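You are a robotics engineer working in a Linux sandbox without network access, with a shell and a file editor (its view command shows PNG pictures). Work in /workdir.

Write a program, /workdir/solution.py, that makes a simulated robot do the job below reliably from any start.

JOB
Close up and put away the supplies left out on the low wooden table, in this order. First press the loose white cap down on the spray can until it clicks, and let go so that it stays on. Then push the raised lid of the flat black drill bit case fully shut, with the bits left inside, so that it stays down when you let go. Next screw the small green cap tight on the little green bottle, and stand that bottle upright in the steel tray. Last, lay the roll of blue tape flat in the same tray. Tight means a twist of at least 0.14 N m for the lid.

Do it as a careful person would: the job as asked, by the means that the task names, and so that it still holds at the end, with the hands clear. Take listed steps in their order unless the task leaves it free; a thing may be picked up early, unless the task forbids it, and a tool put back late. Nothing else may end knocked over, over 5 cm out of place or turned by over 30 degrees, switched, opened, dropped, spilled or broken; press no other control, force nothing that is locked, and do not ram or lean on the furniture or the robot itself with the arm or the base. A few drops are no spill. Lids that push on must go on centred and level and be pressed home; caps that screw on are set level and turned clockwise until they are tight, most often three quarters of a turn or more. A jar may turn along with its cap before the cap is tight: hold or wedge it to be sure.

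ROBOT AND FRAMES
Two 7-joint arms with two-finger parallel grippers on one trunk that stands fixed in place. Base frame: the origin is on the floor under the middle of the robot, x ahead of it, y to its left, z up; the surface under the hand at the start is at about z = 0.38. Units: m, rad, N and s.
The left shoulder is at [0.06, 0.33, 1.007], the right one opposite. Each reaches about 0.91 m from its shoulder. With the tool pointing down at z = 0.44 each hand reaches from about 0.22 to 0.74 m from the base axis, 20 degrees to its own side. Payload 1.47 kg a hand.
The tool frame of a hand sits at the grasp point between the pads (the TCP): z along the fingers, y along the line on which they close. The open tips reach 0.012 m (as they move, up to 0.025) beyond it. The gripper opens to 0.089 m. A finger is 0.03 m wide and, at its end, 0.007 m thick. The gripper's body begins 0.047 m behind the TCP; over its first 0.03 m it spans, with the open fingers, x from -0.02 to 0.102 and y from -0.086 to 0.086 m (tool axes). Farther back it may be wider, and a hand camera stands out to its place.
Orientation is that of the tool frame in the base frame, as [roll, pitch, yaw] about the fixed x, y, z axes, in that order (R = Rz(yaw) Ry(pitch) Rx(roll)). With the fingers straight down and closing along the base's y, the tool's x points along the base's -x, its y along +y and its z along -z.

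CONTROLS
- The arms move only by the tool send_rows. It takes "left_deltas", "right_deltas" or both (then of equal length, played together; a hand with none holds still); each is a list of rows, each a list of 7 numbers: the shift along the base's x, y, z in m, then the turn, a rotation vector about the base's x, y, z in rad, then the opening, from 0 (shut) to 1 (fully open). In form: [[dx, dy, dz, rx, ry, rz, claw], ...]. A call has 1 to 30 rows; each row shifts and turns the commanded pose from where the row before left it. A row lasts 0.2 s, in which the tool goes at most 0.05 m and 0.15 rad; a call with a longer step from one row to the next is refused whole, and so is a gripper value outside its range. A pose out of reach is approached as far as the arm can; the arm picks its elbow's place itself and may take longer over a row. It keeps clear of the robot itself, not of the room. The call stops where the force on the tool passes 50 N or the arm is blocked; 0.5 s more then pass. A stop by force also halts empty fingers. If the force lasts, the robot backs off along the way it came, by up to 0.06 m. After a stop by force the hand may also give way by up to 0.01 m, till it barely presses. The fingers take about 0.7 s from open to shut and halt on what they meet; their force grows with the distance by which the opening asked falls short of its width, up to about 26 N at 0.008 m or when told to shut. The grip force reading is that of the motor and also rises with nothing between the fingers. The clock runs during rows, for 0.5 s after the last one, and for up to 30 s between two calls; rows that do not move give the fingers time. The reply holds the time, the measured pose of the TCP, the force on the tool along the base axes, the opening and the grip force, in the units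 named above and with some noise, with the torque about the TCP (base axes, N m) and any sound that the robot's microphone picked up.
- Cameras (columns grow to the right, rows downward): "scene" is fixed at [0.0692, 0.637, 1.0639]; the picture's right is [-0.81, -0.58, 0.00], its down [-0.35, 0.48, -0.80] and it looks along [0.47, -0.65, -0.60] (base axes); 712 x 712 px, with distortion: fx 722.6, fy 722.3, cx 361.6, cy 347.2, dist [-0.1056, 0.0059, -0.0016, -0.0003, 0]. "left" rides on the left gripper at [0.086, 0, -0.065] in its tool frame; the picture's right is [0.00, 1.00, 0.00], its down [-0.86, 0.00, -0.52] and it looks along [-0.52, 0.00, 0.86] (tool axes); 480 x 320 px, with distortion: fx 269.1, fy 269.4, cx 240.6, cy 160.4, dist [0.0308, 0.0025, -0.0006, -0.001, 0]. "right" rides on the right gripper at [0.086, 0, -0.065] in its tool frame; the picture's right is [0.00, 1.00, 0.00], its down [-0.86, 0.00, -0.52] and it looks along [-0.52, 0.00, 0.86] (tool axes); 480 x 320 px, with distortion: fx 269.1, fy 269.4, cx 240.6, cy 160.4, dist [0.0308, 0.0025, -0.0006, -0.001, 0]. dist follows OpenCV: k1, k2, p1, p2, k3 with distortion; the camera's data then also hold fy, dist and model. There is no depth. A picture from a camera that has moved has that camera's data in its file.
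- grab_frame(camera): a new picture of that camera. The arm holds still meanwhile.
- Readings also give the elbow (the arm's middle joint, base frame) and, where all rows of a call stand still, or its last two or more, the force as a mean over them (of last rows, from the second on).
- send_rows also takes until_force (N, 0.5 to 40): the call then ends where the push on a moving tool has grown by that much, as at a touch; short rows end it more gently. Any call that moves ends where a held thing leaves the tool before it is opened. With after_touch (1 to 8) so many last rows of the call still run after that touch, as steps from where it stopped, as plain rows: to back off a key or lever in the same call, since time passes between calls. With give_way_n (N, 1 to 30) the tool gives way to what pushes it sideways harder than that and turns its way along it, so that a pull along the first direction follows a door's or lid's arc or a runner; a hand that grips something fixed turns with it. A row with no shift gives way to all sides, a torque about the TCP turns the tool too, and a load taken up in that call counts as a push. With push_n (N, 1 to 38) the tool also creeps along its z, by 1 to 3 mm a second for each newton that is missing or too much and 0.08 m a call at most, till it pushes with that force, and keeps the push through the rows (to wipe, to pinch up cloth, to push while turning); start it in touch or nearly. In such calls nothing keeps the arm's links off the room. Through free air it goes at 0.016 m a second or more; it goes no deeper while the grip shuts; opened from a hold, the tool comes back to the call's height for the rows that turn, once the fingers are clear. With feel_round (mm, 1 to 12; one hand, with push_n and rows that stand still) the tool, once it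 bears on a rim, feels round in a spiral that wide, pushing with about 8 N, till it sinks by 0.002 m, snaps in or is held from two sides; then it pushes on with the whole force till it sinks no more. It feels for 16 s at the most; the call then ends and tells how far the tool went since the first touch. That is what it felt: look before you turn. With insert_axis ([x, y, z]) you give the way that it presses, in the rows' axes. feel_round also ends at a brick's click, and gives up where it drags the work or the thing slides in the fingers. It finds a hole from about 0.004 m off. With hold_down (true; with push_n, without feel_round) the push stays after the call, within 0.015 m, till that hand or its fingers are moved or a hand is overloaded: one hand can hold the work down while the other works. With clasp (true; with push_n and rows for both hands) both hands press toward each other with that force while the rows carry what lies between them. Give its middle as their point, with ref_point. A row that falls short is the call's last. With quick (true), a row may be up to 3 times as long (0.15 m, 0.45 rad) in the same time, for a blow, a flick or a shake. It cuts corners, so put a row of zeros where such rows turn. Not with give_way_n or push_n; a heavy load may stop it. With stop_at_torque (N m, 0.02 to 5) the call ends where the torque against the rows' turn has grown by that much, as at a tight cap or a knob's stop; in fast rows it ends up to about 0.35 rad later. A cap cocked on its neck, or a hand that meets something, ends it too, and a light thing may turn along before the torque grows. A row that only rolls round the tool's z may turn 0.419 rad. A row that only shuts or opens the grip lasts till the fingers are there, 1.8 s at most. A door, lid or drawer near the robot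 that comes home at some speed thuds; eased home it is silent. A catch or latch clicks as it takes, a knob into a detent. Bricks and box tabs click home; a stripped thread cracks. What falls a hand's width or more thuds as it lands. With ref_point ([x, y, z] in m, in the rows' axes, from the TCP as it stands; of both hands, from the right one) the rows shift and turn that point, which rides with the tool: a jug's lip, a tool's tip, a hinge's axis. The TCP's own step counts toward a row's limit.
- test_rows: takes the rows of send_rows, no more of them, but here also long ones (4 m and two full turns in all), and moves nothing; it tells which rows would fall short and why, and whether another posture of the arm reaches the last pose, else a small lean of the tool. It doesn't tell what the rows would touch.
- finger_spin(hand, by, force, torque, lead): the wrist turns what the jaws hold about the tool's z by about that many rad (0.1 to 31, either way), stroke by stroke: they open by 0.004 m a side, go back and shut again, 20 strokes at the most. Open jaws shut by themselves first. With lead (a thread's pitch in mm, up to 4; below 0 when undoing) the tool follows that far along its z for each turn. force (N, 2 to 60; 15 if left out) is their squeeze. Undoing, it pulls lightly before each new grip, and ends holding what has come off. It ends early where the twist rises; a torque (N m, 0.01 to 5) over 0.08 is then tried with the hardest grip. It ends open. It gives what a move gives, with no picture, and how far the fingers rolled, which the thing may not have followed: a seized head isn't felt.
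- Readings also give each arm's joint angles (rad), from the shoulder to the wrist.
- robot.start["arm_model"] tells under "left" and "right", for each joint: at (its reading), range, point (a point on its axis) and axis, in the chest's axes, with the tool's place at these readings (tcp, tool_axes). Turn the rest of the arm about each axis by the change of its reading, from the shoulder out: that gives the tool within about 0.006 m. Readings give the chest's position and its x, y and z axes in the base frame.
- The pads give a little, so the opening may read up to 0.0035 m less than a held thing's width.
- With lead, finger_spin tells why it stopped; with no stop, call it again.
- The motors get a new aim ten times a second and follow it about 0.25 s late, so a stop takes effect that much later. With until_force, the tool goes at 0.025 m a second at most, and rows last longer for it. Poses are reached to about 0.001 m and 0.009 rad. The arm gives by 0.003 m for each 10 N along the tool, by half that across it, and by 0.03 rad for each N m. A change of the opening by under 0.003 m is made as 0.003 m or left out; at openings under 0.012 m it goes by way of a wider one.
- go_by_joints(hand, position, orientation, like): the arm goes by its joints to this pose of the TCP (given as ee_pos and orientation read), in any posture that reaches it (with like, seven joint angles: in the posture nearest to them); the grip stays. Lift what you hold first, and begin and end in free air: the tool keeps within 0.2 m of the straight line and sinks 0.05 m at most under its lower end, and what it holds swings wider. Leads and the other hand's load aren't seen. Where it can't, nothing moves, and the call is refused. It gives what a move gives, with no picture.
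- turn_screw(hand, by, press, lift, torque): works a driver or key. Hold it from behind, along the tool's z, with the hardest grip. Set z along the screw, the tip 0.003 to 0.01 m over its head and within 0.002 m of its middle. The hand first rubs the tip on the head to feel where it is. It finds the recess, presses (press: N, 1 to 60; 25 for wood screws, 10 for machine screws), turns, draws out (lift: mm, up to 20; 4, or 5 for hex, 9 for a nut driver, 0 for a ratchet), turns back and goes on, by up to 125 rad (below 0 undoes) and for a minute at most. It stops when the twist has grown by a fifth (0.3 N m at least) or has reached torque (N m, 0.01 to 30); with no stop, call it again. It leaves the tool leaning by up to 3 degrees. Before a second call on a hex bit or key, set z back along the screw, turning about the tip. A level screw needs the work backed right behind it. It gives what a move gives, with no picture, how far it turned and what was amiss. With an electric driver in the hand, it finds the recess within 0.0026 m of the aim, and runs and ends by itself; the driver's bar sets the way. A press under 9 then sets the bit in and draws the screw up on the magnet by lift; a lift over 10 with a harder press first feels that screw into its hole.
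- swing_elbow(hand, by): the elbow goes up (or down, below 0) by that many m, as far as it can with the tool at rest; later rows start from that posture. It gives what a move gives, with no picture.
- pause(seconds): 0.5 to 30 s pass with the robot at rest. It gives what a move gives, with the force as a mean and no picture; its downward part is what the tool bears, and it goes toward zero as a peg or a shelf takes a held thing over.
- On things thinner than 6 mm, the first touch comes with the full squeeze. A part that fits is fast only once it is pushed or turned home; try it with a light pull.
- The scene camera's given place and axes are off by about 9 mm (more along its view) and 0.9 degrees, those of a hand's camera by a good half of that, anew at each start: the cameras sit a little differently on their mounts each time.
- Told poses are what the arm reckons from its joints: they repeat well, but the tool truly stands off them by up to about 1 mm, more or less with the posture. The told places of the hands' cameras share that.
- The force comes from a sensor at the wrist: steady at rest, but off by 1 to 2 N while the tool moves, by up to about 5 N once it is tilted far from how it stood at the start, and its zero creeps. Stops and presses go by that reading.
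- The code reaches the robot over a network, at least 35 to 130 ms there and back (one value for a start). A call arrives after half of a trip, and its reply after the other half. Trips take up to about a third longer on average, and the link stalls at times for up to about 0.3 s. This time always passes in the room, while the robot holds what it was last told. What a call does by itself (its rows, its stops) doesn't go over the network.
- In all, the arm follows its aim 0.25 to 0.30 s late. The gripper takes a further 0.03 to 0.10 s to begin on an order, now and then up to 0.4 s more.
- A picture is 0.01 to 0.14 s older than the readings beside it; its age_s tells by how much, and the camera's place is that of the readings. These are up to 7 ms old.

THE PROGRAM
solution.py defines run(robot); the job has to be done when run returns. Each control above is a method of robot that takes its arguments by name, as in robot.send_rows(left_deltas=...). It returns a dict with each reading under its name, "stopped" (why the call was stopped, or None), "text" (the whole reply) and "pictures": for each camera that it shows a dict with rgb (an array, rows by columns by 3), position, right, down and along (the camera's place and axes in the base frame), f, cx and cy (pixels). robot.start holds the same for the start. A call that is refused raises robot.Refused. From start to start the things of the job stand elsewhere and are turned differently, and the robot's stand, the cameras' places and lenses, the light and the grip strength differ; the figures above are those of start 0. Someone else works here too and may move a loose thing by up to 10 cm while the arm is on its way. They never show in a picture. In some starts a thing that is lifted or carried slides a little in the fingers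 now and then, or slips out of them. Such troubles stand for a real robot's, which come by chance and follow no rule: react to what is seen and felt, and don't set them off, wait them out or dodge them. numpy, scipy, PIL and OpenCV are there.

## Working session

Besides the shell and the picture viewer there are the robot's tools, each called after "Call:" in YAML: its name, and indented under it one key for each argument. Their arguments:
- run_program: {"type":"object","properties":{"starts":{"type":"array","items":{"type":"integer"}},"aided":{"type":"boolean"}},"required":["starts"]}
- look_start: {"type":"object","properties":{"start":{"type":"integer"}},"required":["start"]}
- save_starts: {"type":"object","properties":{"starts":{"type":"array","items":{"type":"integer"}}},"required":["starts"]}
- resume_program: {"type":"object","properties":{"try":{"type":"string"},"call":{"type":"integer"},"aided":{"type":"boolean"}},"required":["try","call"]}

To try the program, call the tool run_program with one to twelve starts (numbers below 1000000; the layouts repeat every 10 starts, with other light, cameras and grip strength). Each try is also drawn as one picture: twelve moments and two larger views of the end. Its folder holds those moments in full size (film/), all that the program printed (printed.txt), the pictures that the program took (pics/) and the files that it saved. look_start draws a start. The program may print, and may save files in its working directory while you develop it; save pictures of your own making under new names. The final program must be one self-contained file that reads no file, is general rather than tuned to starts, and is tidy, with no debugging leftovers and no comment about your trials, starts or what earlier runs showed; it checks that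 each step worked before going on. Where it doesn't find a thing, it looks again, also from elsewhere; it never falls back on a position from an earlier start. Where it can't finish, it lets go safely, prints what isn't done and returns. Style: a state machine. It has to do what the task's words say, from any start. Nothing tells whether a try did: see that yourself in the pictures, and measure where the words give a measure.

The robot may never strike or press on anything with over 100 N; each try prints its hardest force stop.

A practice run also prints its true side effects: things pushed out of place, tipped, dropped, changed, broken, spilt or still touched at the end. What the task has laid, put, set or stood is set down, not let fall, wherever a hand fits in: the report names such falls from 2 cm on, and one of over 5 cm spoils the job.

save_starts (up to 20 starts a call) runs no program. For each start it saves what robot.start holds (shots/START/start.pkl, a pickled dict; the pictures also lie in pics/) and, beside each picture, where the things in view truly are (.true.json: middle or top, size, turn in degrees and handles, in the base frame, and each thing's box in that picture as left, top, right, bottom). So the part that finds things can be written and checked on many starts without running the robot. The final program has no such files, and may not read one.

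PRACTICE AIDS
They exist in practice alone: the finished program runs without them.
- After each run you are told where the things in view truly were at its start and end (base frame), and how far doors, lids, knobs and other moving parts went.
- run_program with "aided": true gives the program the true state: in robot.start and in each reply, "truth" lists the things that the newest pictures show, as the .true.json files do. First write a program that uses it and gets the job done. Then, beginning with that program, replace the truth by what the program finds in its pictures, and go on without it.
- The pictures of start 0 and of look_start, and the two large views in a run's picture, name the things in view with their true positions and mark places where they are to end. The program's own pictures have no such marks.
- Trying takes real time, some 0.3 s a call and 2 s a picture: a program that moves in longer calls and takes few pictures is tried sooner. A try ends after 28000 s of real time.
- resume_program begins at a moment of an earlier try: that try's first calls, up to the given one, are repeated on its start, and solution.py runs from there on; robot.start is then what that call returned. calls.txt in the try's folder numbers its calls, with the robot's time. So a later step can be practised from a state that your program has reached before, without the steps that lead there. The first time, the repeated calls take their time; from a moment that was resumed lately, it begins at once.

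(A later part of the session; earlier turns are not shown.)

```bash
cd /workdir/dev; cat parts/c_motion.py
```

```text
# ---------------------------------------------------------------- room and reach

def hand_spheres(width):
    """The hand as spheres [x, y, z, radius] in its tool frame."""
    tip, pad = tip_length(width), width / 2
    half = [(x, pad + 0.0035, tip - z, 0.004) for x in (-0.011, 0, 0.011) for z in (0.004, 0.013, 0.022)]
    half += [(x, pad + 0.007, tip - z, 0.008) for x in (-0.007, 0.007) for z in (0.034, 0.047)]
    knuckle = 0.043 + 0.35 * width
    half += [(0, (pad + knuckle) / 2, tip - 0.056, 0.014), (0, knuckle, tip - 0.064, 0.015),
             (0, 0.036, -0.068, 0.023), (0, 0.022, -0.098, 0.036), (-0.039, 0.005, -0.093, 0.019)]
    middle = [(0, 0, -0.069, 0.023), (-0.039, 0, -0.108, 0.021), (0.095, 0, -0.078, 0.028),
              (0.06, 0, -0.105, 0.014)] + [(0, 0, -z, 0.048) for z in (0.14, 0.18, 0.22, 0.26)]
    half = np.array(half)
    return np.concatenate([half, half * [1, -1, 1, 1], middle])


def wrist_centre(side, poses):
    along = tool_axes(poses)[..., 2]
    on_axis = poses[..., :3] - 0.247 * along
    inward = SHOULDER[side] - on_axis
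    return on_axis + 0.076 * unit(inward - along * np.sum(inward * along, -1, keepdims=True))


def spheres_at(side, poses, width, load=None):
    """Middles and radii of the spheres that make up hand, load and wrist in these poses."""
    hand = np.concatenate([hand_spheres(width), load.spheres()]) if load else hand_spheres(width)
    wrist = wrist_centre(side, poses)
    bulge = wrist + 0.05 * heading(bearing(side, wrist) + OUTWARD[side] * np.pi / 2)
    points = poses[..., None, :3] + hand[:, :3] @ np.swapaxes(tool_axes(poses), -1, -2)
    return np.concatenate([points, np.stack([wrist, bulge], -2)], -2), np.append(hand[:, 3], [0.055, 0.05])


def bearing(side, points):
    """The heading from a shoulder to these points."""
    way = np.asarray(points)[..., :3] - SHOULDER[side]
    return np.arctan2(way[..., 1], way[..., 0])


def reach_cost(side, poses):
    """Grows as the arm nears its full stretch; infinite beyond it or beyond the wrist's turn."""
    spare = 0.642 - np.linalg.norm(wrist_centre(side, poses) - SHOULDER[side], axis=-1)
    twist = OUTWARD[side] * (poses[..., 3] - bearing(side, poses))
    cost = 0.012 / (np.clip(spare, 0, 0.07) + 0.006) + 0.8 * np.clip(-twist, 0, None)
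    return np.where((spare > 0) & (twist > -0.65) & (twist < 6.0), cost, np.inf)


@dataclass
class Block:
    """An upright box with rounded corners; with a wall thickness, only its sides."""
    middle: np.ndarray
    half: tuple
    yaw: float = 0.0
    corner: float = 0.0
    wall: float = 0.0

    def distance(self, points):
        q = np.abs((points - self.middle) @ turned(self.yaw)) - self.half
        x, y, z = q[..., 0] + self.corner, q[..., 1] + self.corner, q[..., 2]
        side = np.hypot(np.maximum(x, 0), np.maximum(y, 0)) + np.minimum(np.maximum(x, y), 0) - self.corner
        if self.wall:
            side = np.abs(side + self.wall / 2) - self.wall / 2
        return np.hypot(np.maximum(side, 0), np.maximum(z, 0)) + np.minimum(np.maximum(side, z), 0)


def post(at, radius, height):
    return Block(at + UP * height / 2, (radius, radius, height / 2), corner=radius)


def blocks_of(thing):
    name, at = thing.name, thing.at
    if name == TRAY:
        x, y, z = TRAY_RIM
        return [Block(at + UP * z / 2, (x, y, z / 2), thing.yaw, 0.02, x - TRAY_FLOOR[0])]
    if name == CASE:
        x, y, z = CASE_SIZE
        swing = -np.cos(thing.lid) * heading(thing.yaw) + np.sin(thing.lid) * UP
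        hinge = at + x * heading(thing.yaw) + z * UP
        lid = [Block(hinge + swing * part, (0.007, y, 0.007), thing.yaw) for part in (0.015, 0.035, 0.055)]
        return [Block(at + UP * 0.013, (x, y, 0.013), thing.yaw)] + (lid if thing.lid > 0.2 else [])
    if name == BOTTLE:
        return [post(at, RADIUS[name], 0.095), post(at, RADIUS[GREEN_CAP], 0.134 if thing.closed else HEIGHT[name])]
    return [post(at, RADIUS[name], CAP_SEAT[CAN] + HEIGHT[WHITE_CAP] if thing.closed else HEIGHT[name])]


@dataclass
class Load:
    """A thing in a hand: the middle of its foot in the tool frame, and the tilt that keeps it upright."""
    name: str
    width: float
    foot: np.ndarray
    level: float

    def spheres(self):
        rim = (RADIUS[self.name] - 0.003) * heading(np.arange(12) * np.pi / 6)
        levels = np.linspace(0.003, min(HEIGHT[self.name], 0.09) - 0.003, 3)
        points = np.concatenate([rim + UP * level for level in levels] + [[UP * levels[0]]])
        points = self.foot + points @ tool_axes(pose_of(UP, 0.0, self.level))
        return np.column_stack([points, np.full(len(points), 0.003)])

    def pose_at(self, point, yaw):
        """The hand's pose in which the thing stands upright on this point."""
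        pose = pose_of(point, yaw, self.level)
        return moved(pose, -tool_axes(pose) @ self.foot)


def grasp_of(name, tilt):
    """How a thing comes to lie in a hand that takes it from above with this tilt."""
    height, depth = GRASP[name]
    width = 2 * NECK if name == BOTTLE else 2 * RADIUS[name]
    height = max(height, 0.003 + (tip_length(width) - depth) * np.cos(tilt) + 0.015 * abs(np.sin(tilt)))
    return Load(name, width, depth * UP - height * tool_axes(pose_of(UP, 0.0, tilt))[2], tilt)


class Room:
    """What is known to stand where, and how far a hand would keep from it."""

    def __init__(self):
        self.things = {}
        self.wall = None
        self.bolts = []
        self.footprints = []

    def blocks(self, skip=()):
        found = [Block(np.array([0.0, 0.0, 0.71]), (0.15, 0.46, 0.03))]
        if self.wall:
            yaw, offset = self.wall
            found.append(Block(heading(yaw) * (offset + 0.5), (0.5, 3.0, 3.0), yaw))
        for name, thing in self.things.items():
            if name not in skip:
                found += blocks_of(thing)
        if TRAY in self.things:
            tray = self.things[TRAY]
            found += [post(tray.at + turned(tray.yaw) @ bolt, 0.011, 0.02) for bolt in self.bolts]
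        return found

    def gaps(self, side, poses, width, skip=(), load=None):
        """For each pose, the gap that hand, wrist and load leave to each block."""
        points, radii = spheres_at(side, poses, width, load)
        skip = (*skip, load.name) if load else skip
        return np.stack([(block.distance(points) - radii).min(-1) for block in self.blocks(skip)], -1)

    def cost(self, side, paths, width, skip=(), load=None):
        """How cramped each path (an array of poses) is; infinite where it cannot be taken."""
        cost = reach_cost(side, paths).max(-1)
        able = np.isfinite(cost)
        gaps = self.gaps(side, paths[able], width, skip, load).min(-2)
        cramp = 0.02 / (np.clip(gaps, 0, 0.06) + 0.002) - 0.02 / 0.062
        cost[able] += np.where(gaps > 0.0005, cramp, np.inf).sum(-1)
        return cost

    def spots(self, spacing):
        """Places that are surely on the table: they lie between places where things have stood."""
        hull = cv2.convexHull(np.array(self.footprints, np.float32)[:, :2] * 1000)
        low, high = hull.min((0, 1)) / 1000, hull.max((0, 1)) / 1000
        places = grid(np.arange(low[0], high[0], spacing), np.arange(low[1], high[1], spacing), [TABLE])
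        return places[[cv2.pointPolygonTest(hull, (x * 1000, y * 1000), False) >= 0 for x, y, _ in places]]

    def free_radius(self, places, skip=()):
        """How far the nearest thing is from each place on the table."""
        blocks = [Block(b.middle, b.half, b.yaw, b.corner) for b in self.blocks(skip)]
        return np.min([block.distance(places + UP * 0.01) for block in blocks], 0)

    def in_tray(self, name):
        thing, tray = self.things[name], self.things[TRAY]
        inside = np.abs((thing.at - tray.at) @ turned(tray.yaw))[:2] < np.subtract(TRAY_RIM[:2], RADIUS[name] / 2)
        return bool(inside.all())


def sampled(path, spacing=0.02):
    """Poses all along the straight legs of a path."""
    poses = [path[0]]
    for a, b in zip(path, path[1:]):
        steps = int(max(np.linalg.norm((b - a)[:3]), 0.12 * np.abs(b - a)[3:].max()) / spacing) + 1
        poses += list(np.linspace(a, b, steps + 1)[1:])
    return np.array(poses)


# ---------------------------------------------------------------- arms

class Link:
    """The robot, with its latest readings."""

    def __init__(self, robot):
        self.robot = robot
        self.reply = robot.start

    def call(self, control, **arguments):
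        try:
            self.reply = getattr(self.robot, control)(**arguments)
        except self.robot.Refused as refusal:
            raise Setback(f'{control} was refused: {refusal}') from refusal
        trace(self, control, arguments)  #DEV
        return self.reply

    def fits(self, rows):
        """Whether the arms could follow these rows (by side) from where they are."""
        length = max(map(len, rows.values()))
        deltas = {f'{side}_deltas': own + [[0.0] * 6 + own[-1][6:]] * (length - len(own)) for side, own in rows.items()}
        try:
            text = self.robot.test_rows(**deltas)['text']
        except self.robot.Refused as refusal:
            print('      test refused', refusal)  #DEV
            return False
        if 'fall short' in text: print('      test:', text[:170].replace('\n', ' | '))  #DEV
        return 'fall short' not in text


class Arm:
    """One arm. Rows count from the pose last commanded, so that pose is kept as `aim`."""

    def __init__(self, link, side):
        self.link, self.side = link, side
        self.width = FULL
        self.load = None
        self.aim, self.aim_axes = np.zeros(5), None
        self.aim_at_reading()
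        self.home, self.home_joints = self.pose, self.read('joint angles')

    def read(self, name):
        return np.array(self.link.reply[f'{self.side}_{name}'], float)

    @property
    def axes(self):
        return Rotation.from_euler('xyz', self.read('orientation')).as_matrix()

    @property
    def pose(self):
        axes = self.axes
        yaw = self.aim[3] + wrap(np.arctan2(-axes[0, 1], axes[1, 1]) - self.aim[3])
        return pose_of(self.read('ee_pos'), yaw, np.arctan2(axes[:, 2] @ heading(yaw), -axes[2, 2]))

    @property
    def span(self):
        """The opening that the fingers have, or are about to have."""
        return self.load.width if self.load else self.width

    def aim_at_reading(self):
        self.aim, self.aim_axes = self.pose, self.axes

    def gap_to(self, other, poses):
        """How far this hand would be from the other hand in each of these poses."""
        points, radii = spheres_at(self.side, poses, self.span, self.load)
        others, other_radii = (part[:-2] for part in spheres_at(other.side, other.pose, other.read('opening')))
        return (np.linalg.norm(points[..., None, :] - others, axis=-1) - radii[:, None] - other_radii).min((-1, -2))

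    def steps(self, path, step, turn):
        """A path cut into one pose for each row."""
        poses = [self.aim]
        for goal in path:
            change = goal - poses[-1]
            count = int(max(np.linalg.norm(change[:3]) / step, np.hypot(*change[3:]) / turn)) + 1
            poses += list(np.linspace(poses[-1], goal, count + 1)[1:])
        return np.array(poses[1:])

    def rows(self, poses):
        shifts = np.diff(poses[:, :3], axis=0, prepend=[self.aim[:3]])
        axes = np.concatenate([[self.aim_axes], tool_axes(poses)])
        spins = Rotation.from_matrix(axes[1:] @ np.swapaxes(axes[:-1], 1, 2)).as_rotvec()
        return np.column_stack([shifts, spins, np.full(len(poses), self.width / FULL)]).tolist()

    def trial_rows(self, path):
        return self.rows(self.steps(path, 0.3, 1.2))

    def send(self, poses, **options):
        """Plays one row for each pose. Returns whether one of the options' stops ended them early."""
        for first in range(0, len(poses), 24):
            part = poses[first:first + 24]
            reply = self.link.call('send_rows', **{f'{self.side}_deltas': self.rows(part)}, **options)
            fell_short = 'out of reach' in reply['text']
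            if reply['stopped'] and "row's line" in reply['stopped']:
                line = sampled([self.aim, *part], 0.0002)
                self.aim = line[np.argmin(np.linalg.norm(line[:, :3] - self.read('ee_pos'), axis=1))]
                self.aim_axes = tool_axes(self.aim)
            elif reply['stopped'] or fell_short:
                self.aim_at_reading()
            else:
                self.aim, self.aim_axes = part[-1], tool_axes(part[-1])
            if self.load and self.read('opening') < 0.6 * self.load.width:
                name, self.load = self.load.name, None
                raise Setback(f'the {name} slipped from the fingers')
            if fell_short or reply['stopped'] and not options:
                raise Setback(f'the {self.side} arm did not get through: {reply["stopped"] or "out of reach"}')
            if reply['stopped']:
                return True
        return False

    def go(self, *path):
        """Moves along the legs of a path, coming to rest at each corner."""
        for goal in path:
            if np.abs(goal - self.aim).max() > 0.0002:
                self.send(self.steps([goal], 0.025 if self.load else 0.04, 0.115))

    def settle(self, goal):
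        """Goes to a pose in free air and makes up for what the arm is off by."""
        self.go(goal)
        if np.linalg.norm((goal - self.pose)[:3]) > 0.0015:
            self.aim = self.aim + 0.7 * (self.pose - self.aim) * [1, 1, 1, 0, 0]
            self.go(goal)

    def feel(self, *path, force=3.5):
        """Moves slowly along a path. Returns whether something was touched on the way."""
        return self.send(self.steps(path, 0.005, 0.1), until_force=force)

    def nudge(self, up=0.0, yaw=0.0, rows=1, **options):
        """Changes the commanded pose, whatever holds the tool back from it."""
        return self.send(np.linspace(self.aim, moved(self.aim, up=up, yaw=yaw), rows + 1)[1:], **options)

    def grip(self, width):
        self.load, self.width = None, float(min(width, FULL))
        self.nudge()
        return float(self.read('opening'))

    def straighten(self):
        """Brings a wrist that has folded the wrong way back to the posture it started in."""
        joints = self.read('joint angles')
        if abs(joints[4]) > 1.6 or joints[5] < -0.3:
            self.link.call('go_by_joints', hand=self.side, position=self.read('ee_pos').tolist(),
                           orientation=self.read('orientation').tolist(), like=self.home_joints.tolist())
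            self.aim = pose_of(self.aim[:3], wrap(self.aim[3]), self.aim[4])
            self.aim_at_reading()
```

```bash
cd /workdir/dev; cat parts/d_job.py
```

```text
# ---------------------------------------------------------------- the job

TRAVEL = 0.64
TILTS = (0.0, 0.15, 0.3, 0.45, 0.6)
STROKE = 0.4
TIGHT = 0.22


def yaws_of(side):
    return OUTWARD[side] * np.arange(-1.5, 5.4, 0.15)


def descent(poses, *heights):
    """Paths that come down on the poses from these heights above them."""
    return np.stack([moved(poses, up=height) for height in heights], -2)


def hold_path(spot, yaw, tilt):
    """How a slanted hand comes down behind the bottle and in round its body."""
    grip = pose_of(spot + 0.068 * UP, yaw, tilt)
    grip = moved(grip, -0.012 * tool_axes(grip)[..., 2])
    back = -heading(grip[..., 3])
    return np.stack([moved(grip, 0.03 * back, 0.19, tilt=-0.45), moved(grip, 0.03 * back, 0.08, tilt=-0.15),
                     moved(grip, 0.025 * back, 0.01), grip], -2)


def screw_path(spot, yaw):
    """How the other hand, facing the one that holds, comes down on the neck and makes a stroke."""
    seated = grasp_of(GREEN_CAP, 0.0).pose_at(spot + CAP_SEAT[BOTTLE] * UP, yaw + np.pi)
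    return np.stack([moved(seated, up=0.05, yaw=STROKE), moved(seated, yaw=STROKE), seated,
                     moved(seated, yaw=-STROKE)], -2)


class State(enum.Enum):
    SURVEY = enum.auto()
    FETCH_WHITE_CAP = enum.auto()
    FIT_WHITE_CAP = enum.auto()
    PRESS_WHITE_CAP = enum.auto()
    SHUT_CASE = enum.auto()
    STAGE_BOTTLE = enum.auto()
    HOLD_BOTTLE = enum.auto()
    FETCH_GREEN_CAP = enum.auto()
    SEAT_GREEN_CAP = enum.auto()
    TIGHTEN = enum.auto()
    STOW_BOTTLE = enum.auto()
    STOW_TAPE = enum.auto()
    CHECK = enum.auto()
    RECOVER = enum.auto()
    GIVE_UP = enum.auto()
    END = enum.auto()


class Job:
    def __init__(self, robot):
        self.link = Link(robot)
        self.left, self.right = Arm(self.link, 'left'), Arm(self.link, 'right')
        self.arms = (self.left, self.right)
        self.room = Room()
        self.things = self.room.things
        self.sight = Sight(robot, self.room)
        self.hold = None
        self.clicked = self.tight = False
        self.screwed = 0.0
        self.setbacks = 0

    def run(self):
        state = State.SURVEY
        while state is not State.END:
            print(state.name.lower().replace('_', ' '))
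            try:
                state = getattr(self, state.name.lower())()
            except Setback as setback:
                print(f'  setback: {setback}')
                self.setbacks += 1
                state = State.RECOVER if self.setbacks <= 3 else State.GIVE_UP

    def open_steps(self):
        """The steps that are not done, in their order, each with the state that begins it."""
        def stowed(name):
            return name in self.things and TRAY in self.things and self.room.in_tray(name)

        def closed(name):
            return name in self.things and self.things[name].closed

        steps = [(closed(CAN), State.FETCH_WHITE_CAP, 'the white cap is not on the can'),
                 (self.clicked, State.PRESS_WHITE_CAP, 'the white cap is not pressed home'),
                 (closed(CASE), State.SHUT_CASE, 'the drill bit case is not shut'),
                 (closed(BOTTLE) and self.tight, State.STAGE_BOTTLE, 'the green cap is not tight on the bottle'),
                 (stowed(BOTTLE), State.STOW_BOTTLE, 'the bottle does not stand in the tray'),
                 (stowed(TAPE), State.STOW_TAPE, 'the tape does not lie in the tray')]
        return [(state, words) for done, state, words in steps if not done]

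    def next_step(self):
        return next((state for state, _ in self.open_steps()), State.CHECK)

    # -------------------------------------------------- getting there

    def other(self, arm):
        return self.right if arm is self.left else self.left

    def routes(self, arm, goal):
        """Clear ways to a pose, the shortest first. Loads go low; empty hands go over everything."""
        start = arm.aim
        near = apart(start, goal) < 0.04 and abs(start[3] - goal[3]) < 0.4
        lowest = min(start[2], goal[2]) if arm.load or near else TRAVEL
        vias = [None, *grid(np.arange(0.34, 0.6, 0.06), np.arange(-0.36, 0.37, 0.06))]
        ways = []
        for height, via in itertools.product(np.arange(lowest, max(lowest, 0.72) + 0.01, 0.02), vias):
            way = [moved(pose, up=max(0.0, height - pose[2])) for pose in (start, goal)]
            if via is not None:
                share = apart(start, via) / (apart(start, via) + apart(via, goal) + 1e-9)
                way.insert(1, np.concatenate([via, (way[0] + share * (way[1] - way[0]))[2:]]))
            ways.append((sum(apart(a, b) for a, b in zip(way, way[1:])) + 3 * height + 0.03 * len(way), way + [goal]))
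        for _, way in sorted(ways, key=lambda item: item[0])[:400]:
            poses = sampled([start] + way)
            if np.isfinite(reach_cost(arm.side, poses[len(poses) // 10:])).all():
                gaps = self.room.gaps(arm.side, poses, arm.span, load=arm.load)
                gaps = np.column_stack([gaps, arm.gap_to(self.other(arm), poses)])
                needed = np.minimum(0.025, np.minimum(gaps[0], gaps[-1]) - 0.002)
                if (gaps.min(0) > needed).all() and gaps[-1, -1] > 0:
                    yield way

    def travel(self, arm, path):
        """Goes to the first pose of a path if the arm can also follow the rest. Returns whether it did."""
        for way in itertools.islice(self.routes(arm, path[0]), 0, 12, 5):
            if self.link.fits({arm.side: arm.trial_rows([*way, *path[1:]])}):
                arm.go(*way)
                return True
        return False

    def parking(self, arm):
        poses = pose_of(grid([0.39], OUTWARD[arm.side] * np.arange(-0.1, 0.46, 0.02), [0.78]), 0.0, 0.0)
        poses[:, 3] = bearing(arm.side, poses) + OUTWARD[arm.side] * 0.3
        roomy = self.room.gaps(arm.side, poses, FULL)[:, 1:].min(-1) > 0.06
        return poses[roomy & (OUTWARD[arm.side] * (poses[:, 1] - arm.home[1]) < 0.15)][-1]

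    def park(self, arm):
        goal = self.parking(arm)
        if np.abs(arm.pose - goal).max() > 0.05:
            if not self.travel(arm, [goal]):
                arm.go(moved(arm.aim, up=max(0.0, 0.72 - arm.pose[2])))
                arm.straighten()
                if not self.travel(arm, [goal]):
                    raise Setback(f'the {arm.side} hand finds no way back')
            arm.straighten()

    def make_way(self, arm):
        other = self.other(arm)
        if not other.load and not (self.hold is not None and other is self.right):
            self.park(other)

    def travel_to_best(self, options, what):
        """Of the options (cost, arm, path), goes to the start of the best that the arm can follow."""
        failed = []
        for cost, arm, path in sorted((o for o in options if np.isfinite(o[0])), key=lambda o: o[0]):
            if any(arm is other and np.abs((path - tried) * [10, 10, 10, 1, 3]).max() < 0.4 for other, tried in failed):
                continue
            self.make_way(arm)
            print('    try', what, arm.side, 'cost %.2f' % cost, path[-1])  #DEV
            if self.travel(arm, path):
                return arm, path
            failed.append((arm, path))
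            if len(failed) == 10:
                break
        raise Setback(f'no clear way to the {what}')

    def options(self, arm, paths, width, skip=(), extra=0.0):
        cost = self.room.cost(arm.side, paths, width, skip, arm.load) + extra
        cost += 0.12 * np.abs(paths[:, 0, 3] - arm.pose[3]) + np.abs(paths[:, -1, 4])
        return [(c, arm, path) for c, path in zip(cost, paths)]

    def approach(self, name, plan):
        """Brings a hand over a thing and looks at it there, starting anew if it is not where it was."""
        for _ in range(4):
            if name not in self.things:
                self.search(name)
            was = self.things[name]
            arm, path = self.travel_to_best(plan(), name)
            if not self.sight.find(name, [self.sight.look(arm)]):
                self.search(name, arm)
                continue
            now = self.things[name]
            if apart(was.at, now.at) < 0.008 and abs(wrap(was.yaw - now.yaw)) < 0.1:
                return arm, moved(path, now.at - was.at)
            print('    MOVED', name, was.at, now.at)  #DEV
        raise Setback(f'the {name} does not stay put')

    def search(self, name, arm=None):
        """Looks for a thing from higher up."""
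        if arm:
            self.travel(arm, [moved(arm.aim, -0.05 * heading(arm.pose[3]), up=0.1)])
            if self.sight.find(name, [self.sight.look(arm)], anywhere=True):
                return
        raise Setback(f'the {name} is not to be seen')

    # -------------------------------------------------- taking and setting down

    def placings(self, arm, load, points, hover):
        """Paths, at every yaw, on which a load is set on one of these points."""
        poses = load.pose_at(np.atleast_2d(points)[:, None], yaws_of(arm.side)).reshape(-1, 5)
        return descent(poses, hover, hover / 2, 0.015, 0.0)

    def take(self, name, onward, arms=None, tilts=TILTS, yaw=None):
        """Picks a thing up. `onward` tells what it costs to deliver a given load with a given arm."""
        def plan():
            options = []
            for arm, tilt in itertools.product(arms or self.arms, tilts):
                load = grasp_of(name, tilt)
                paths = self.placings(arm, load, self.things[name].at, 0.07)
                extra = onward(arm, load) + (0.0 if yaw is None else 0.15 * np.abs(paths[:, 0, 3] - yaw))
                extra = extra + self.room.cost(arm.side, paths[:, -1:], load.width, [name]) / 2
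                extra = extra + (4 * tilt if HEIGHT[name] < 0.03 else 0.0)
                options += self.options(arm, paths, min(load.width + 0.024, FULL), [name], extra)
            return options

        for _ in range(3):
            for arm in arms or self.arms:
                if arm.width < FULL and self.hold is None or arm is self.left:
                    arm.width = FULL
            arm, path = self.approach(name, plan)
            load = grasp_of(name, path[-1, 4])
            arm.width = min(load.width + 0.024, FULL)
            arm.go(path[1] if name != WHITE_CAP else path[0])
            if not arm.feel(path[-1]):
                was = self.things[name]
                if self.sight.find(name, [self.sight.look(arm)]) and apart(was.at, self.things[name].at) < 0.006:
                    arm.settle(moved(path[-1], self.things[name].at - was.at))
                    width = arm.grip(0.0)
                    if -0.008 < width - load.width < 0.008:
                        arm.load, load.width = load, width
                        del self.things[name]
                        arm.go(moved(arm.aim, up=0.025))
                        return arm
                    arm.grip(load.width + 0.024)
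            arm.go(path[0])
        raise Setback(f'the {name} cannot be gripped')

    def set_down(self, arm, point, yaw, opening=0.012):
        """Lowers the load on a point till it is borne, lets go and draws back. Returns whether it did."""
        load = arm.load
        goal = load.pose_at(point, yaw)
        above = moved(goal, up=max(arm.pose[2] - goal[2], 0.02))
        arm.settle(above)
        if not arm.feel(moved(goal, up=-0.008)) or arm.pose[2] - goal[2] > 0.005:
            print('    set-down height off', arm.pose[2] - goal[2])  #DEV
            arm.go(above)
            return False
        self.things[load.name] = Thing(load.name, np.array(point), closed=load.name == BOTTLE and self.tight)
        arm.grip(load.width + opening)
        arm.go(moved(arm.aim, up=0.07))
        arm.grip(FULL)
        return True

    def set_on_table(self, arm, spots):
        name = arm.load.name
        for _ in range(3):
            self.sight.inspect_load(arm, self.sight.look(arm))
            paths = self.placings(arm, arm.load, spots, 0.03)
            _, path = self.travel_to_best(self.options(arm, paths, arm.span + 0.012), f'place for the {name}')
            spot = path[-1, :3] + tool_axes(path[-1]) @ arm.load.foot
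            self.sight.inspect_load(arm, self.sight.look(arm))
            if self.set_down(arm, spot, path[-1, 3]):
                if not self.sight.find(name, [self.sight.look(arm)]):
                    raise Setback(f'the {name} does not stand where it was put')
                return
        raise Setback(f'the {name} cannot be set down')

    def shift(self, name, spots):
        """Moves a thing to one of these places on the table."""
        def onward(arm, load):
            return self.room.cost(arm.side, self.placings(arm, load, spots, 0.03), load.width + 0.012, load=load).min()

        self.set_on_table(self.take(name, onward), spots)

    def free_spots(self, name, near, count=4):
        spots = self.room.spots(0.02)
        roomy = np.minimum(self.room.free_radius(spots, [name]) - RADIUS[name], 0.04)
        return spots[np.argsort(apart(spots, near) - 8 * roomy)[:count]]

    # -------------------------------------------------- states

    def survey(self):
        views = []
        for arm in self.arms:
            out, y = OUTWARD[arm.side], arm.home[1]
            for x, inward, z, yaw, tilt in ((0.42, 0.0, 0.76, 0.0, -0.2), (0.40, 0.06, 0.70, 1.4, -0.25)):
                arm.go(np.array([x, y - out * inward, z, out * yaw, tilt]))
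                views.append(self.sight.look(arm))
            arm.go(np.array([0.40, y, 0.78, 0.0, 0.0]))
        self.sight.survey(views)
        return self.next_step()

    def fetch_white_cap(self):
        def onward(arm, load):
            paths = self.placings(arm, load, self.things[CAN].at + CAP_SEAT[CAN] * UP, 0.06)
            return self.room.cost(arm.side, paths, FULL, [CAN], load).min()

        self.take(WHITE_CAP, onward)
        return State.FIT_WHITE_CAP

    def fit_white_cap(self):
        arm = next(arm for arm in self.arms if arm.load)

        def plan():
            seat = self.things[CAN].at + CAP_SEAT[CAN] * UP
            return self.options(arm, self.placings(arm, arm.load, seat, 0.06), FULL, [CAN])

        self.sight.inspect_load(arm, self.sight.look(arm))
        _, path = self.approach(CAN, plan)
        self.sight.inspect_load(arm, self.sight.latest)
        goal = arm.load.pose_at(self.things[CAN].at + CAP_SEAT[CAN] * UP, path[-1, 3])
        arm.settle(moved(goal, up=0.04))
        if not arm.feel(moved(goal, up=-0.008)) or arm.pose[2] - goal[2] > 0.008:
            arm.go(moved(goal, up=0.06))
            raise Setback('the white cap does not come down on the can')
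        pushed = self.press(arm, 17.0, 0.014)
        self.clicked = pushed
        arm.grip(FULL)
        self.things[CAN].closed = True
        arm.go(moved(arm.aim, up=0.07))
        if not self.sight.find(CAN, [self.sight.look(arm)]) or not self.things[CAN].closed:
            self.clicked = False
            raise Setback('the white cap did not stay on the can')
        return self.next_step()

    def press(self, arm, force, depth):
        """Presses down by steps till it snaps or the force is reached, and eases off. Returns whether it snapped."""
        rest, snapped, steps = arm.read('contact_force')[2], False, 0
        while not snapped and steps * 0.002 < depth and arm.read('contact_force')[2] - rest < force:
            arm.nudge(up=-0.002)
            snapped = any(word in self.link.reply['text'] for word in ('snap', 'click'))
            steps += 1
        arm.nudge(up=max(arm.pose[2] - arm.aim[2], 0.0) + max(arm.read('contact_force')[2] - rest, 0.0) * 0.0003, rows=2)
        return snapped

    def press_white_cap(self):
        top = CAP_SEAT[CAN] + HEIGHT[WHITE_CAP]

        def plan():
            options = []
            for arm, tilt in itertools.product(self.arms, TILTS):
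                tips = pose_of(self.things[CAN].at + UP * (top + 0.015 * np.sin(tilt)), yaws_of(arm.side), tilt)
                tips = moved(tips, -tip_length(0.0) * tool_axes(tips)[..., 2] + 0.012 * np.sign(tilt) * heading(tips[:, 3]))
                options += self.options(arm, descent(tips, 0.05, 0.0), FULL, [CAN])
            return options

        arm, path = self.approach(CAN, plan)
        arm.grip(0.0)
        if arm.feel(moved(path[-1], up=-0.006)):
            snapped = self.press(arm, 30.0, 0.024)
            self.clicked = snapped or arm.pose[2] - path[-1, 2] < 0.0015
        arm.go(path[0])
        arm.grip(FULL)
        if not self.clicked:
            raise Setback('the white cap does not go home')
        return self.next_step()

    def shut_case(self):
        def plan():
            case, options = self.things[CASE], []
            back = heading(case.yaw)
            angles = np.radians([90, 90, 90, 70, 50, 30, 15, 0])[:, None]
            lid = case.at + CASE_SIZE[0] * back + (CASE_SIZE[2] + 0.005) * UP
            lid = lid + 0.044 * (np.sin(angles) * UP - np.cos(angles) * back) + (0.012 + 0.004 * np.sin(angles)) * back
            lid[:2] += (0.018 - 0.056 * min(np.cos(case.lid), 0.0)) * back
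            lid[0] += 0.06 * UP
            lid[-1] = lid[-2] * [1, 1, 0] + (TABLE + 0.0255) * UP
            for arm, tilt, aside in itertools.product(self.arms, TILTS[:4], (-0.035, 0.0, 0.035)):
                points = lid + aside * heading(case.yaw + np.pi / 2) + 0.015 * np.sin(tilt) * UP
                paths = pose_of(points[None], yaws_of(arm.side)[:, None], tilt)
                paths = moved(paths, -tip_length(0.0) * tool_axes(paths)[..., 2])
                askew = 0.5 * np.abs(np.sin(paths[:, 0, 3] - case.yaw)) + 15 * abs(aside)
                options += self.options(arm, paths, 0.0, [CASE], askew + self.room.cost(arm.side, paths[:, :1], FULL, [CASE]))
            return options

        arm, path = self.approach(CASE, plan)
        arm.grip(0.0)
        if arm.feel(path[1]):
            arm.go(path[0])
            raise Setback('something is in the way behind the lid')
        arm.feel(*path[2:-1], force=8.0)
        if arm.feel(moved(path[-1], up=-0.006)):
            self.press(arm, 10.0, 0.012)
        height = arm.pose[2] - path[-1, 2]
        arm.go(moved(arm.aim, up=0.09))
        arm.grip(FULL)
        if not self.sight.find(CASE, [self.sight.look(arm)]) or not self.things[CASE].closed or height > 0.004:
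            self.things[CASE].closed = False
            raise Setback('the lid of the case is not down')
        return self.next_step()

    def holds(self, spots, worst=np.inf):
        """Yields (spot, yaw, tilt) at which the right hand can hold the bottle while the left one screws."""
        rows = np.array([[*spot, yaw, tilt] for spot in spots for yaw in np.arange(-0.3, 1.55, 0.15) for tilt in (0.87, 0.96)])
        off_line = rows[:, 3] - bearing('right', rows)
        wrist = rows[:, :3] - 0.25 * heading(rows[:, 3])
        stretch = apart(rows, SHOULDER['right'])
        able = (np.abs(off_line) < 0.8) & (wrist[:, 0] > 0.2) & (stretch > 0.36) & (stretch < 0.72)
        rows, cost = rows[able], (np.abs(off_line - 0.15) + 4 * np.abs(stretch - 0.52) + 0.01 / (wrist[:, 0] - 0.195))[able]
        spot, yaw, tilt = rows[:, :3], rows[:, 3], rows[:, 4]
        cost += self.room.cost('right', hold_path(spot, yaw, tilt), FULL, [BOTTLE]) + 4 * (0.96 - tilt)
        cost += self.room.cost('left', screw_path(spot, yaw), 0.04, [BOTTLE, GREEN_CAP])
        if GREEN_CAP in self.things:
            cost += 20 * np.clip(0.2 - apart(spot, self.things[GREEN_CAP].at), 0, None)
        failed = []
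        for i in np.argsort(cost):
            if cost[i] >= worst or len(failed) == 12:
                return
            if any(np.abs((rows[i] - other) * [10, 10, 0, 1, 3]).max() < 0.28 for other in failed):
                continue
            holder, screwer = hold_path(spot[i], yaw[i], tilt[i]), screw_path(spot[i], yaw[i])
            first = self.right.trial_rows(holder)
            second = self.left.trial_rows([moved(screwer[0], up=0.06), *screwer])
            first[-1][6] = 2 * RADIUS[BOTTLE] / FULL
            second = [[*row[:6], 0.04 / FULL] for row in [[0.0] * 6] * len(first) + second]
            print('    hold', rows[i], 'cost %.2f' % cost[i])  #DEV
            if self.link.fits({'right': first, 'left': second}):
                yield spot[i], yaw[i], tilt[i]
            failed.append(rows[i])

    def stage_bottle(self):
        """Brings bottle and cap to where the two hands can work on them."""
        if not self.things[BOTTLE].closed:
            paths = self.placings(self.left, grasp_of(GREEN_CAP, 0.0), self.things[GREEN_CAP].at, 0.07)
            if self.room.cost('left', paths, 0.05, [GREEN_CAP]).min() > 8:
                self.shift(GREEN_CAP, self.free_spots(GREEN_CAP, [0.45, 0.25]))
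        for arm in self.arms:
            self.park(arm)
        if not self.room.in_tray(BOTTLE) and next(self.holds([self.things[BOTTLE].at], 5.0), None):
            return State.HOLD_BOTTLE
        spots = self.room.spots(0.02)
        spots = spots[self.room.free_radius(spots, [BOTTLE]) > RADIUS[BOTTLE] + 0.015]
        hold = next(self.holds(spots), None)
        if not hold:
            raise Setback('there is no room to hold the bottle')
        self.shift(BOTTLE, hold[0])
        return State.HOLD_BOTTLE

    def hold_bottle(self):
        arm = self.right
        self.park(self.left)
        self.park(arm)
        hold = next(self.holds([self.things[BOTTLE].at]), None)
        if not hold or not self.travel(arm, hold_path(*hold)):
            raise Setback('the bottle cannot be held where it stands')
        if not self.sight.find(BOTTLE, [self.sight.look(arm)]) or apart(self.things[BOTTLE].at, hold[0]) > 0.01:
            raise Setback('the bottle is not where it stood')
        self.hold = hold_path(self.things[BOTTLE].at, *hold[1:])
        arm.go(self.hold[1])
        if arm.feel(*self.hold[2:], force=5.0):
            raise Setback('the holding hand met something')
        arm.settle(self.hold[-1])
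        if abs(arm.grip(0.0) - 2 * RADIUS[BOTTLE]) > 0.005:
            raise Setback('the bottle is not between the fingers')
        return State.TIGHTEN if self.things[BOTTLE].closed else State.FETCH_GREEN_CAP

    def let_bottle_go(self):
        self.park(self.left)
        path, self.hold = self.hold, None
        self.right.grip(FULL)
        self.right.go(*[pose for pose in path[-2::-1] if pose[2] > self.right.pose[2]])

    def fetch_green_cap(self):
        self.take(GREEN_CAP, lambda arm, load: 0.0, [self.left], [0.0], self.hold[-1, 3] + np.pi)
        return State.SEAT_GREEN_CAP

    def seat_green_cap(self):
        arm = self.left

        def plan():
            return [(0.0, arm, screw_path(self.things[BOTTLE].at, self.hold[-1, 3]))]

        self.sight.inspect_load(arm, self.sight.look(arm))
        _, path = self.approach(BOTTLE, plan)
        self.sight.inspect_load(arm, self.sight.latest)
        goal = arm.load.pose_at(self.things[BOTTLE].at + CAP_SEAT[BOTTLE] * UP, path[0, 3])
        arm.settle(moved(goal, up=0.018))
        if not arm.feel(moved(goal, up=-0.006), force=3.0):
            raise Setback('the green cap missed the neck')
        if arm.pose[2] - goal[2] > 0.004:
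            arm.nudge(rows=2, push_n=8, feel_round=4)
        if abs(arm.pose[2] - goal[2]) > 0.004:
            arm.go(moved(goal, up=0.05))
            raise Setback('the green cap does not sit on the neck')
        self.things[BOTTLE].at = (arm.pose[:3] + arm.axes @ arm.load.foot) * [1, 1, 0] + TABLE * UP
        self.things[BOTTLE].closed, self.screwed = True, 0.0
        arm.grip(0.04)
        return State.TIGHTEN

    def tighten(self):
        arm = self.left
        path = screw_path(self.things[BOTTLE].at, self.hold[-1, 3])
        if apart(arm.pose, path[0]) > 0.01:
            _, path = self.approach(BOTTLE, lambda: [(0.0, arm, path)])
            arm.grip(0.04)
        start, twist = path[1], 0.0
        for _ in range(14):
            sunk = 0.0025 * min(self.screwed / 4.7, 1.0)
            arm.settle(moved(start, up=-0.0005 - sunk))
            rest = arm.read('torque')[2]
            if abs(arm.grip(0.0) - 2 * RADIUS[GREEN_CAP]) > 0.003:
                raise Setback('the green cap is not between the fingers')
            stopped = twist > 0.08 or arm.nudge(-0.0004, -2 * STROKE, 8, stop_at_torque=0.13)
            twist = arm.read('torque')[2] - rest
            while (stopped or twist > 0.08) and twist < TIGHT and start[3] - arm.pose[3] < 2 * STROKE + 0.1:
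                arm.nudge(yaw=-0.04)
                twist = arm.read('torque')[2] - rest
            self.screwed += start[3] - arm.pose[3]
            print('    screwed %.2f twist %.2f holder %.2f' % (self.screwed, twist, self.right.read('torque')[2]))  #DEV
            arm.grip(0.04)
            if twist >= TIGHT:
                break
        else:
            raise Setback('the green cap does not get tight')
        if self.screwed < 2.5:
            raise Setback('the green cap is cocked')
        self.tight = True
        arm.go(moved(arm.aim, up=0.07))
        self.let_bottle_go()
        return self.next_step()

    def tray_points(self, name):
        """Places on the tray's floor for a thing, clear of the walls and of what lies there."""
        tray = self.things[TRAY]
        x, y = np.subtract(TRAY_FLOOR[:2], RADIUS[name] + 0.005)
        local = grid([-x, -x + 0.006, x - 0.006, x], np.linspace(-y, y, 5), [TRAY_FLOOR[2]])
        return tray.at + local @ turned(tray.yaw).T

    def tray_cost(self, arm, load, points):
        paths = self.placings(arm, load, points, 0.04)
        return self.room.cost(arm.side, paths, load.width + 0.007, load=load).reshape(len(points), -1).min(-1)

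    def room_for_tape(self, point):
        """What it would cost to lay the tape in the tray with the bottle standing on this point."""
        bottle = self.things.get(BOTTLE)
        self.things[BOTTLE] = Thing(BOTTLE, point, closed=True)
        points = self.tray_points(TAPE)
        points = points[apart(points, point) > 0.06]
        cost = min(self.tray_cost(arm, grasp_of(TAPE, 0.0), points).min() for arm in self.arms)
        self.things.pop(BOTTLE)
        if bottle:
            self.things[BOTTLE] = bottle
        return min(cost, 50.0)

    def stow(self, name):
        def choices():
            points = self.tray_points(name)
            if name == TAPE:
                return points, np.zeros(len(points))
            points = points[[1, 2, 3, -4, -3, -2]]
            return points, np.array([self.room_for_tape(point) for point in points])

        def plan():
            points, later = choices()
            paths = self.placings(arm, arm.load, points, 0.04)
            return self.options(arm, paths, arm.span + 0.007, extra=np.repeat(later, len(paths) // len(points)))

        def onward(arm, load):
            return (self.tray_cost(arm, load, points) + later).min()

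        points, later = choices()
        arm = self.take(name, onward)
        for _ in range(3):
            self.sight.inspect_load(arm, self.sight.look(arm))
            _, path = self.approach(TRAY, plan)
            point = path[-1, :3] + tool_axes(path[-1]) @ arm.load.foot
            self.sight.inspect_load(arm, self.sight.latest)
            if self.set_down(arm, point, path[-1, 3], 0.007):
                if not self.sight.find(name, [self.sight.look(arm)]) or not self.room.in_tray(name):
                    raise Setback(f'the {name} is not in the tray')
                return self.next_step()
        raise Setback(f'the {name} does not come down on the floor of the tray')

    def stow_bottle(self):
        return self.stow(BOTTLE)

    def stow_tape(self):
        return self.stow(TAPE)

    def check(self):
        for arm in self.arms:
            self.park(arm)
        self.sight.survey([self.sight.look(arm) for arm in self.arms])
        if self.open_steps():
            raise Setback(self.open_steps()[0][1])
        print('the job is done')
        return State.END

    def free_hands(self):
        for arm in self.arms:
            if arm.load:
                self.set_on_table(arm, self.free_spots(arm.load.name, arm.pose))
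        self.left.grip(max(self.left.width, self.left.read('opening') + 0.012))
        self.left.go(moved(self.left.aim, up=max(0.0, TRAVEL - self.left.pose[2])))
        if self.hold is not None:
            self.let_bottle_go()
        for arm in self.arms:
            self.park(arm)
            arm.grip(FULL)

    def recover(self):
        self.free_hands()
        return State.SURVEY

    def give_up(self):
        try:
            self.free_hands()
        except Setback as setback:
            print(f'  setback: {setback}')
        for _, words in self.open_steps():
            print(f'not done: {words}')
        return State.END


def run(robot):
    Job(robot).run()
```

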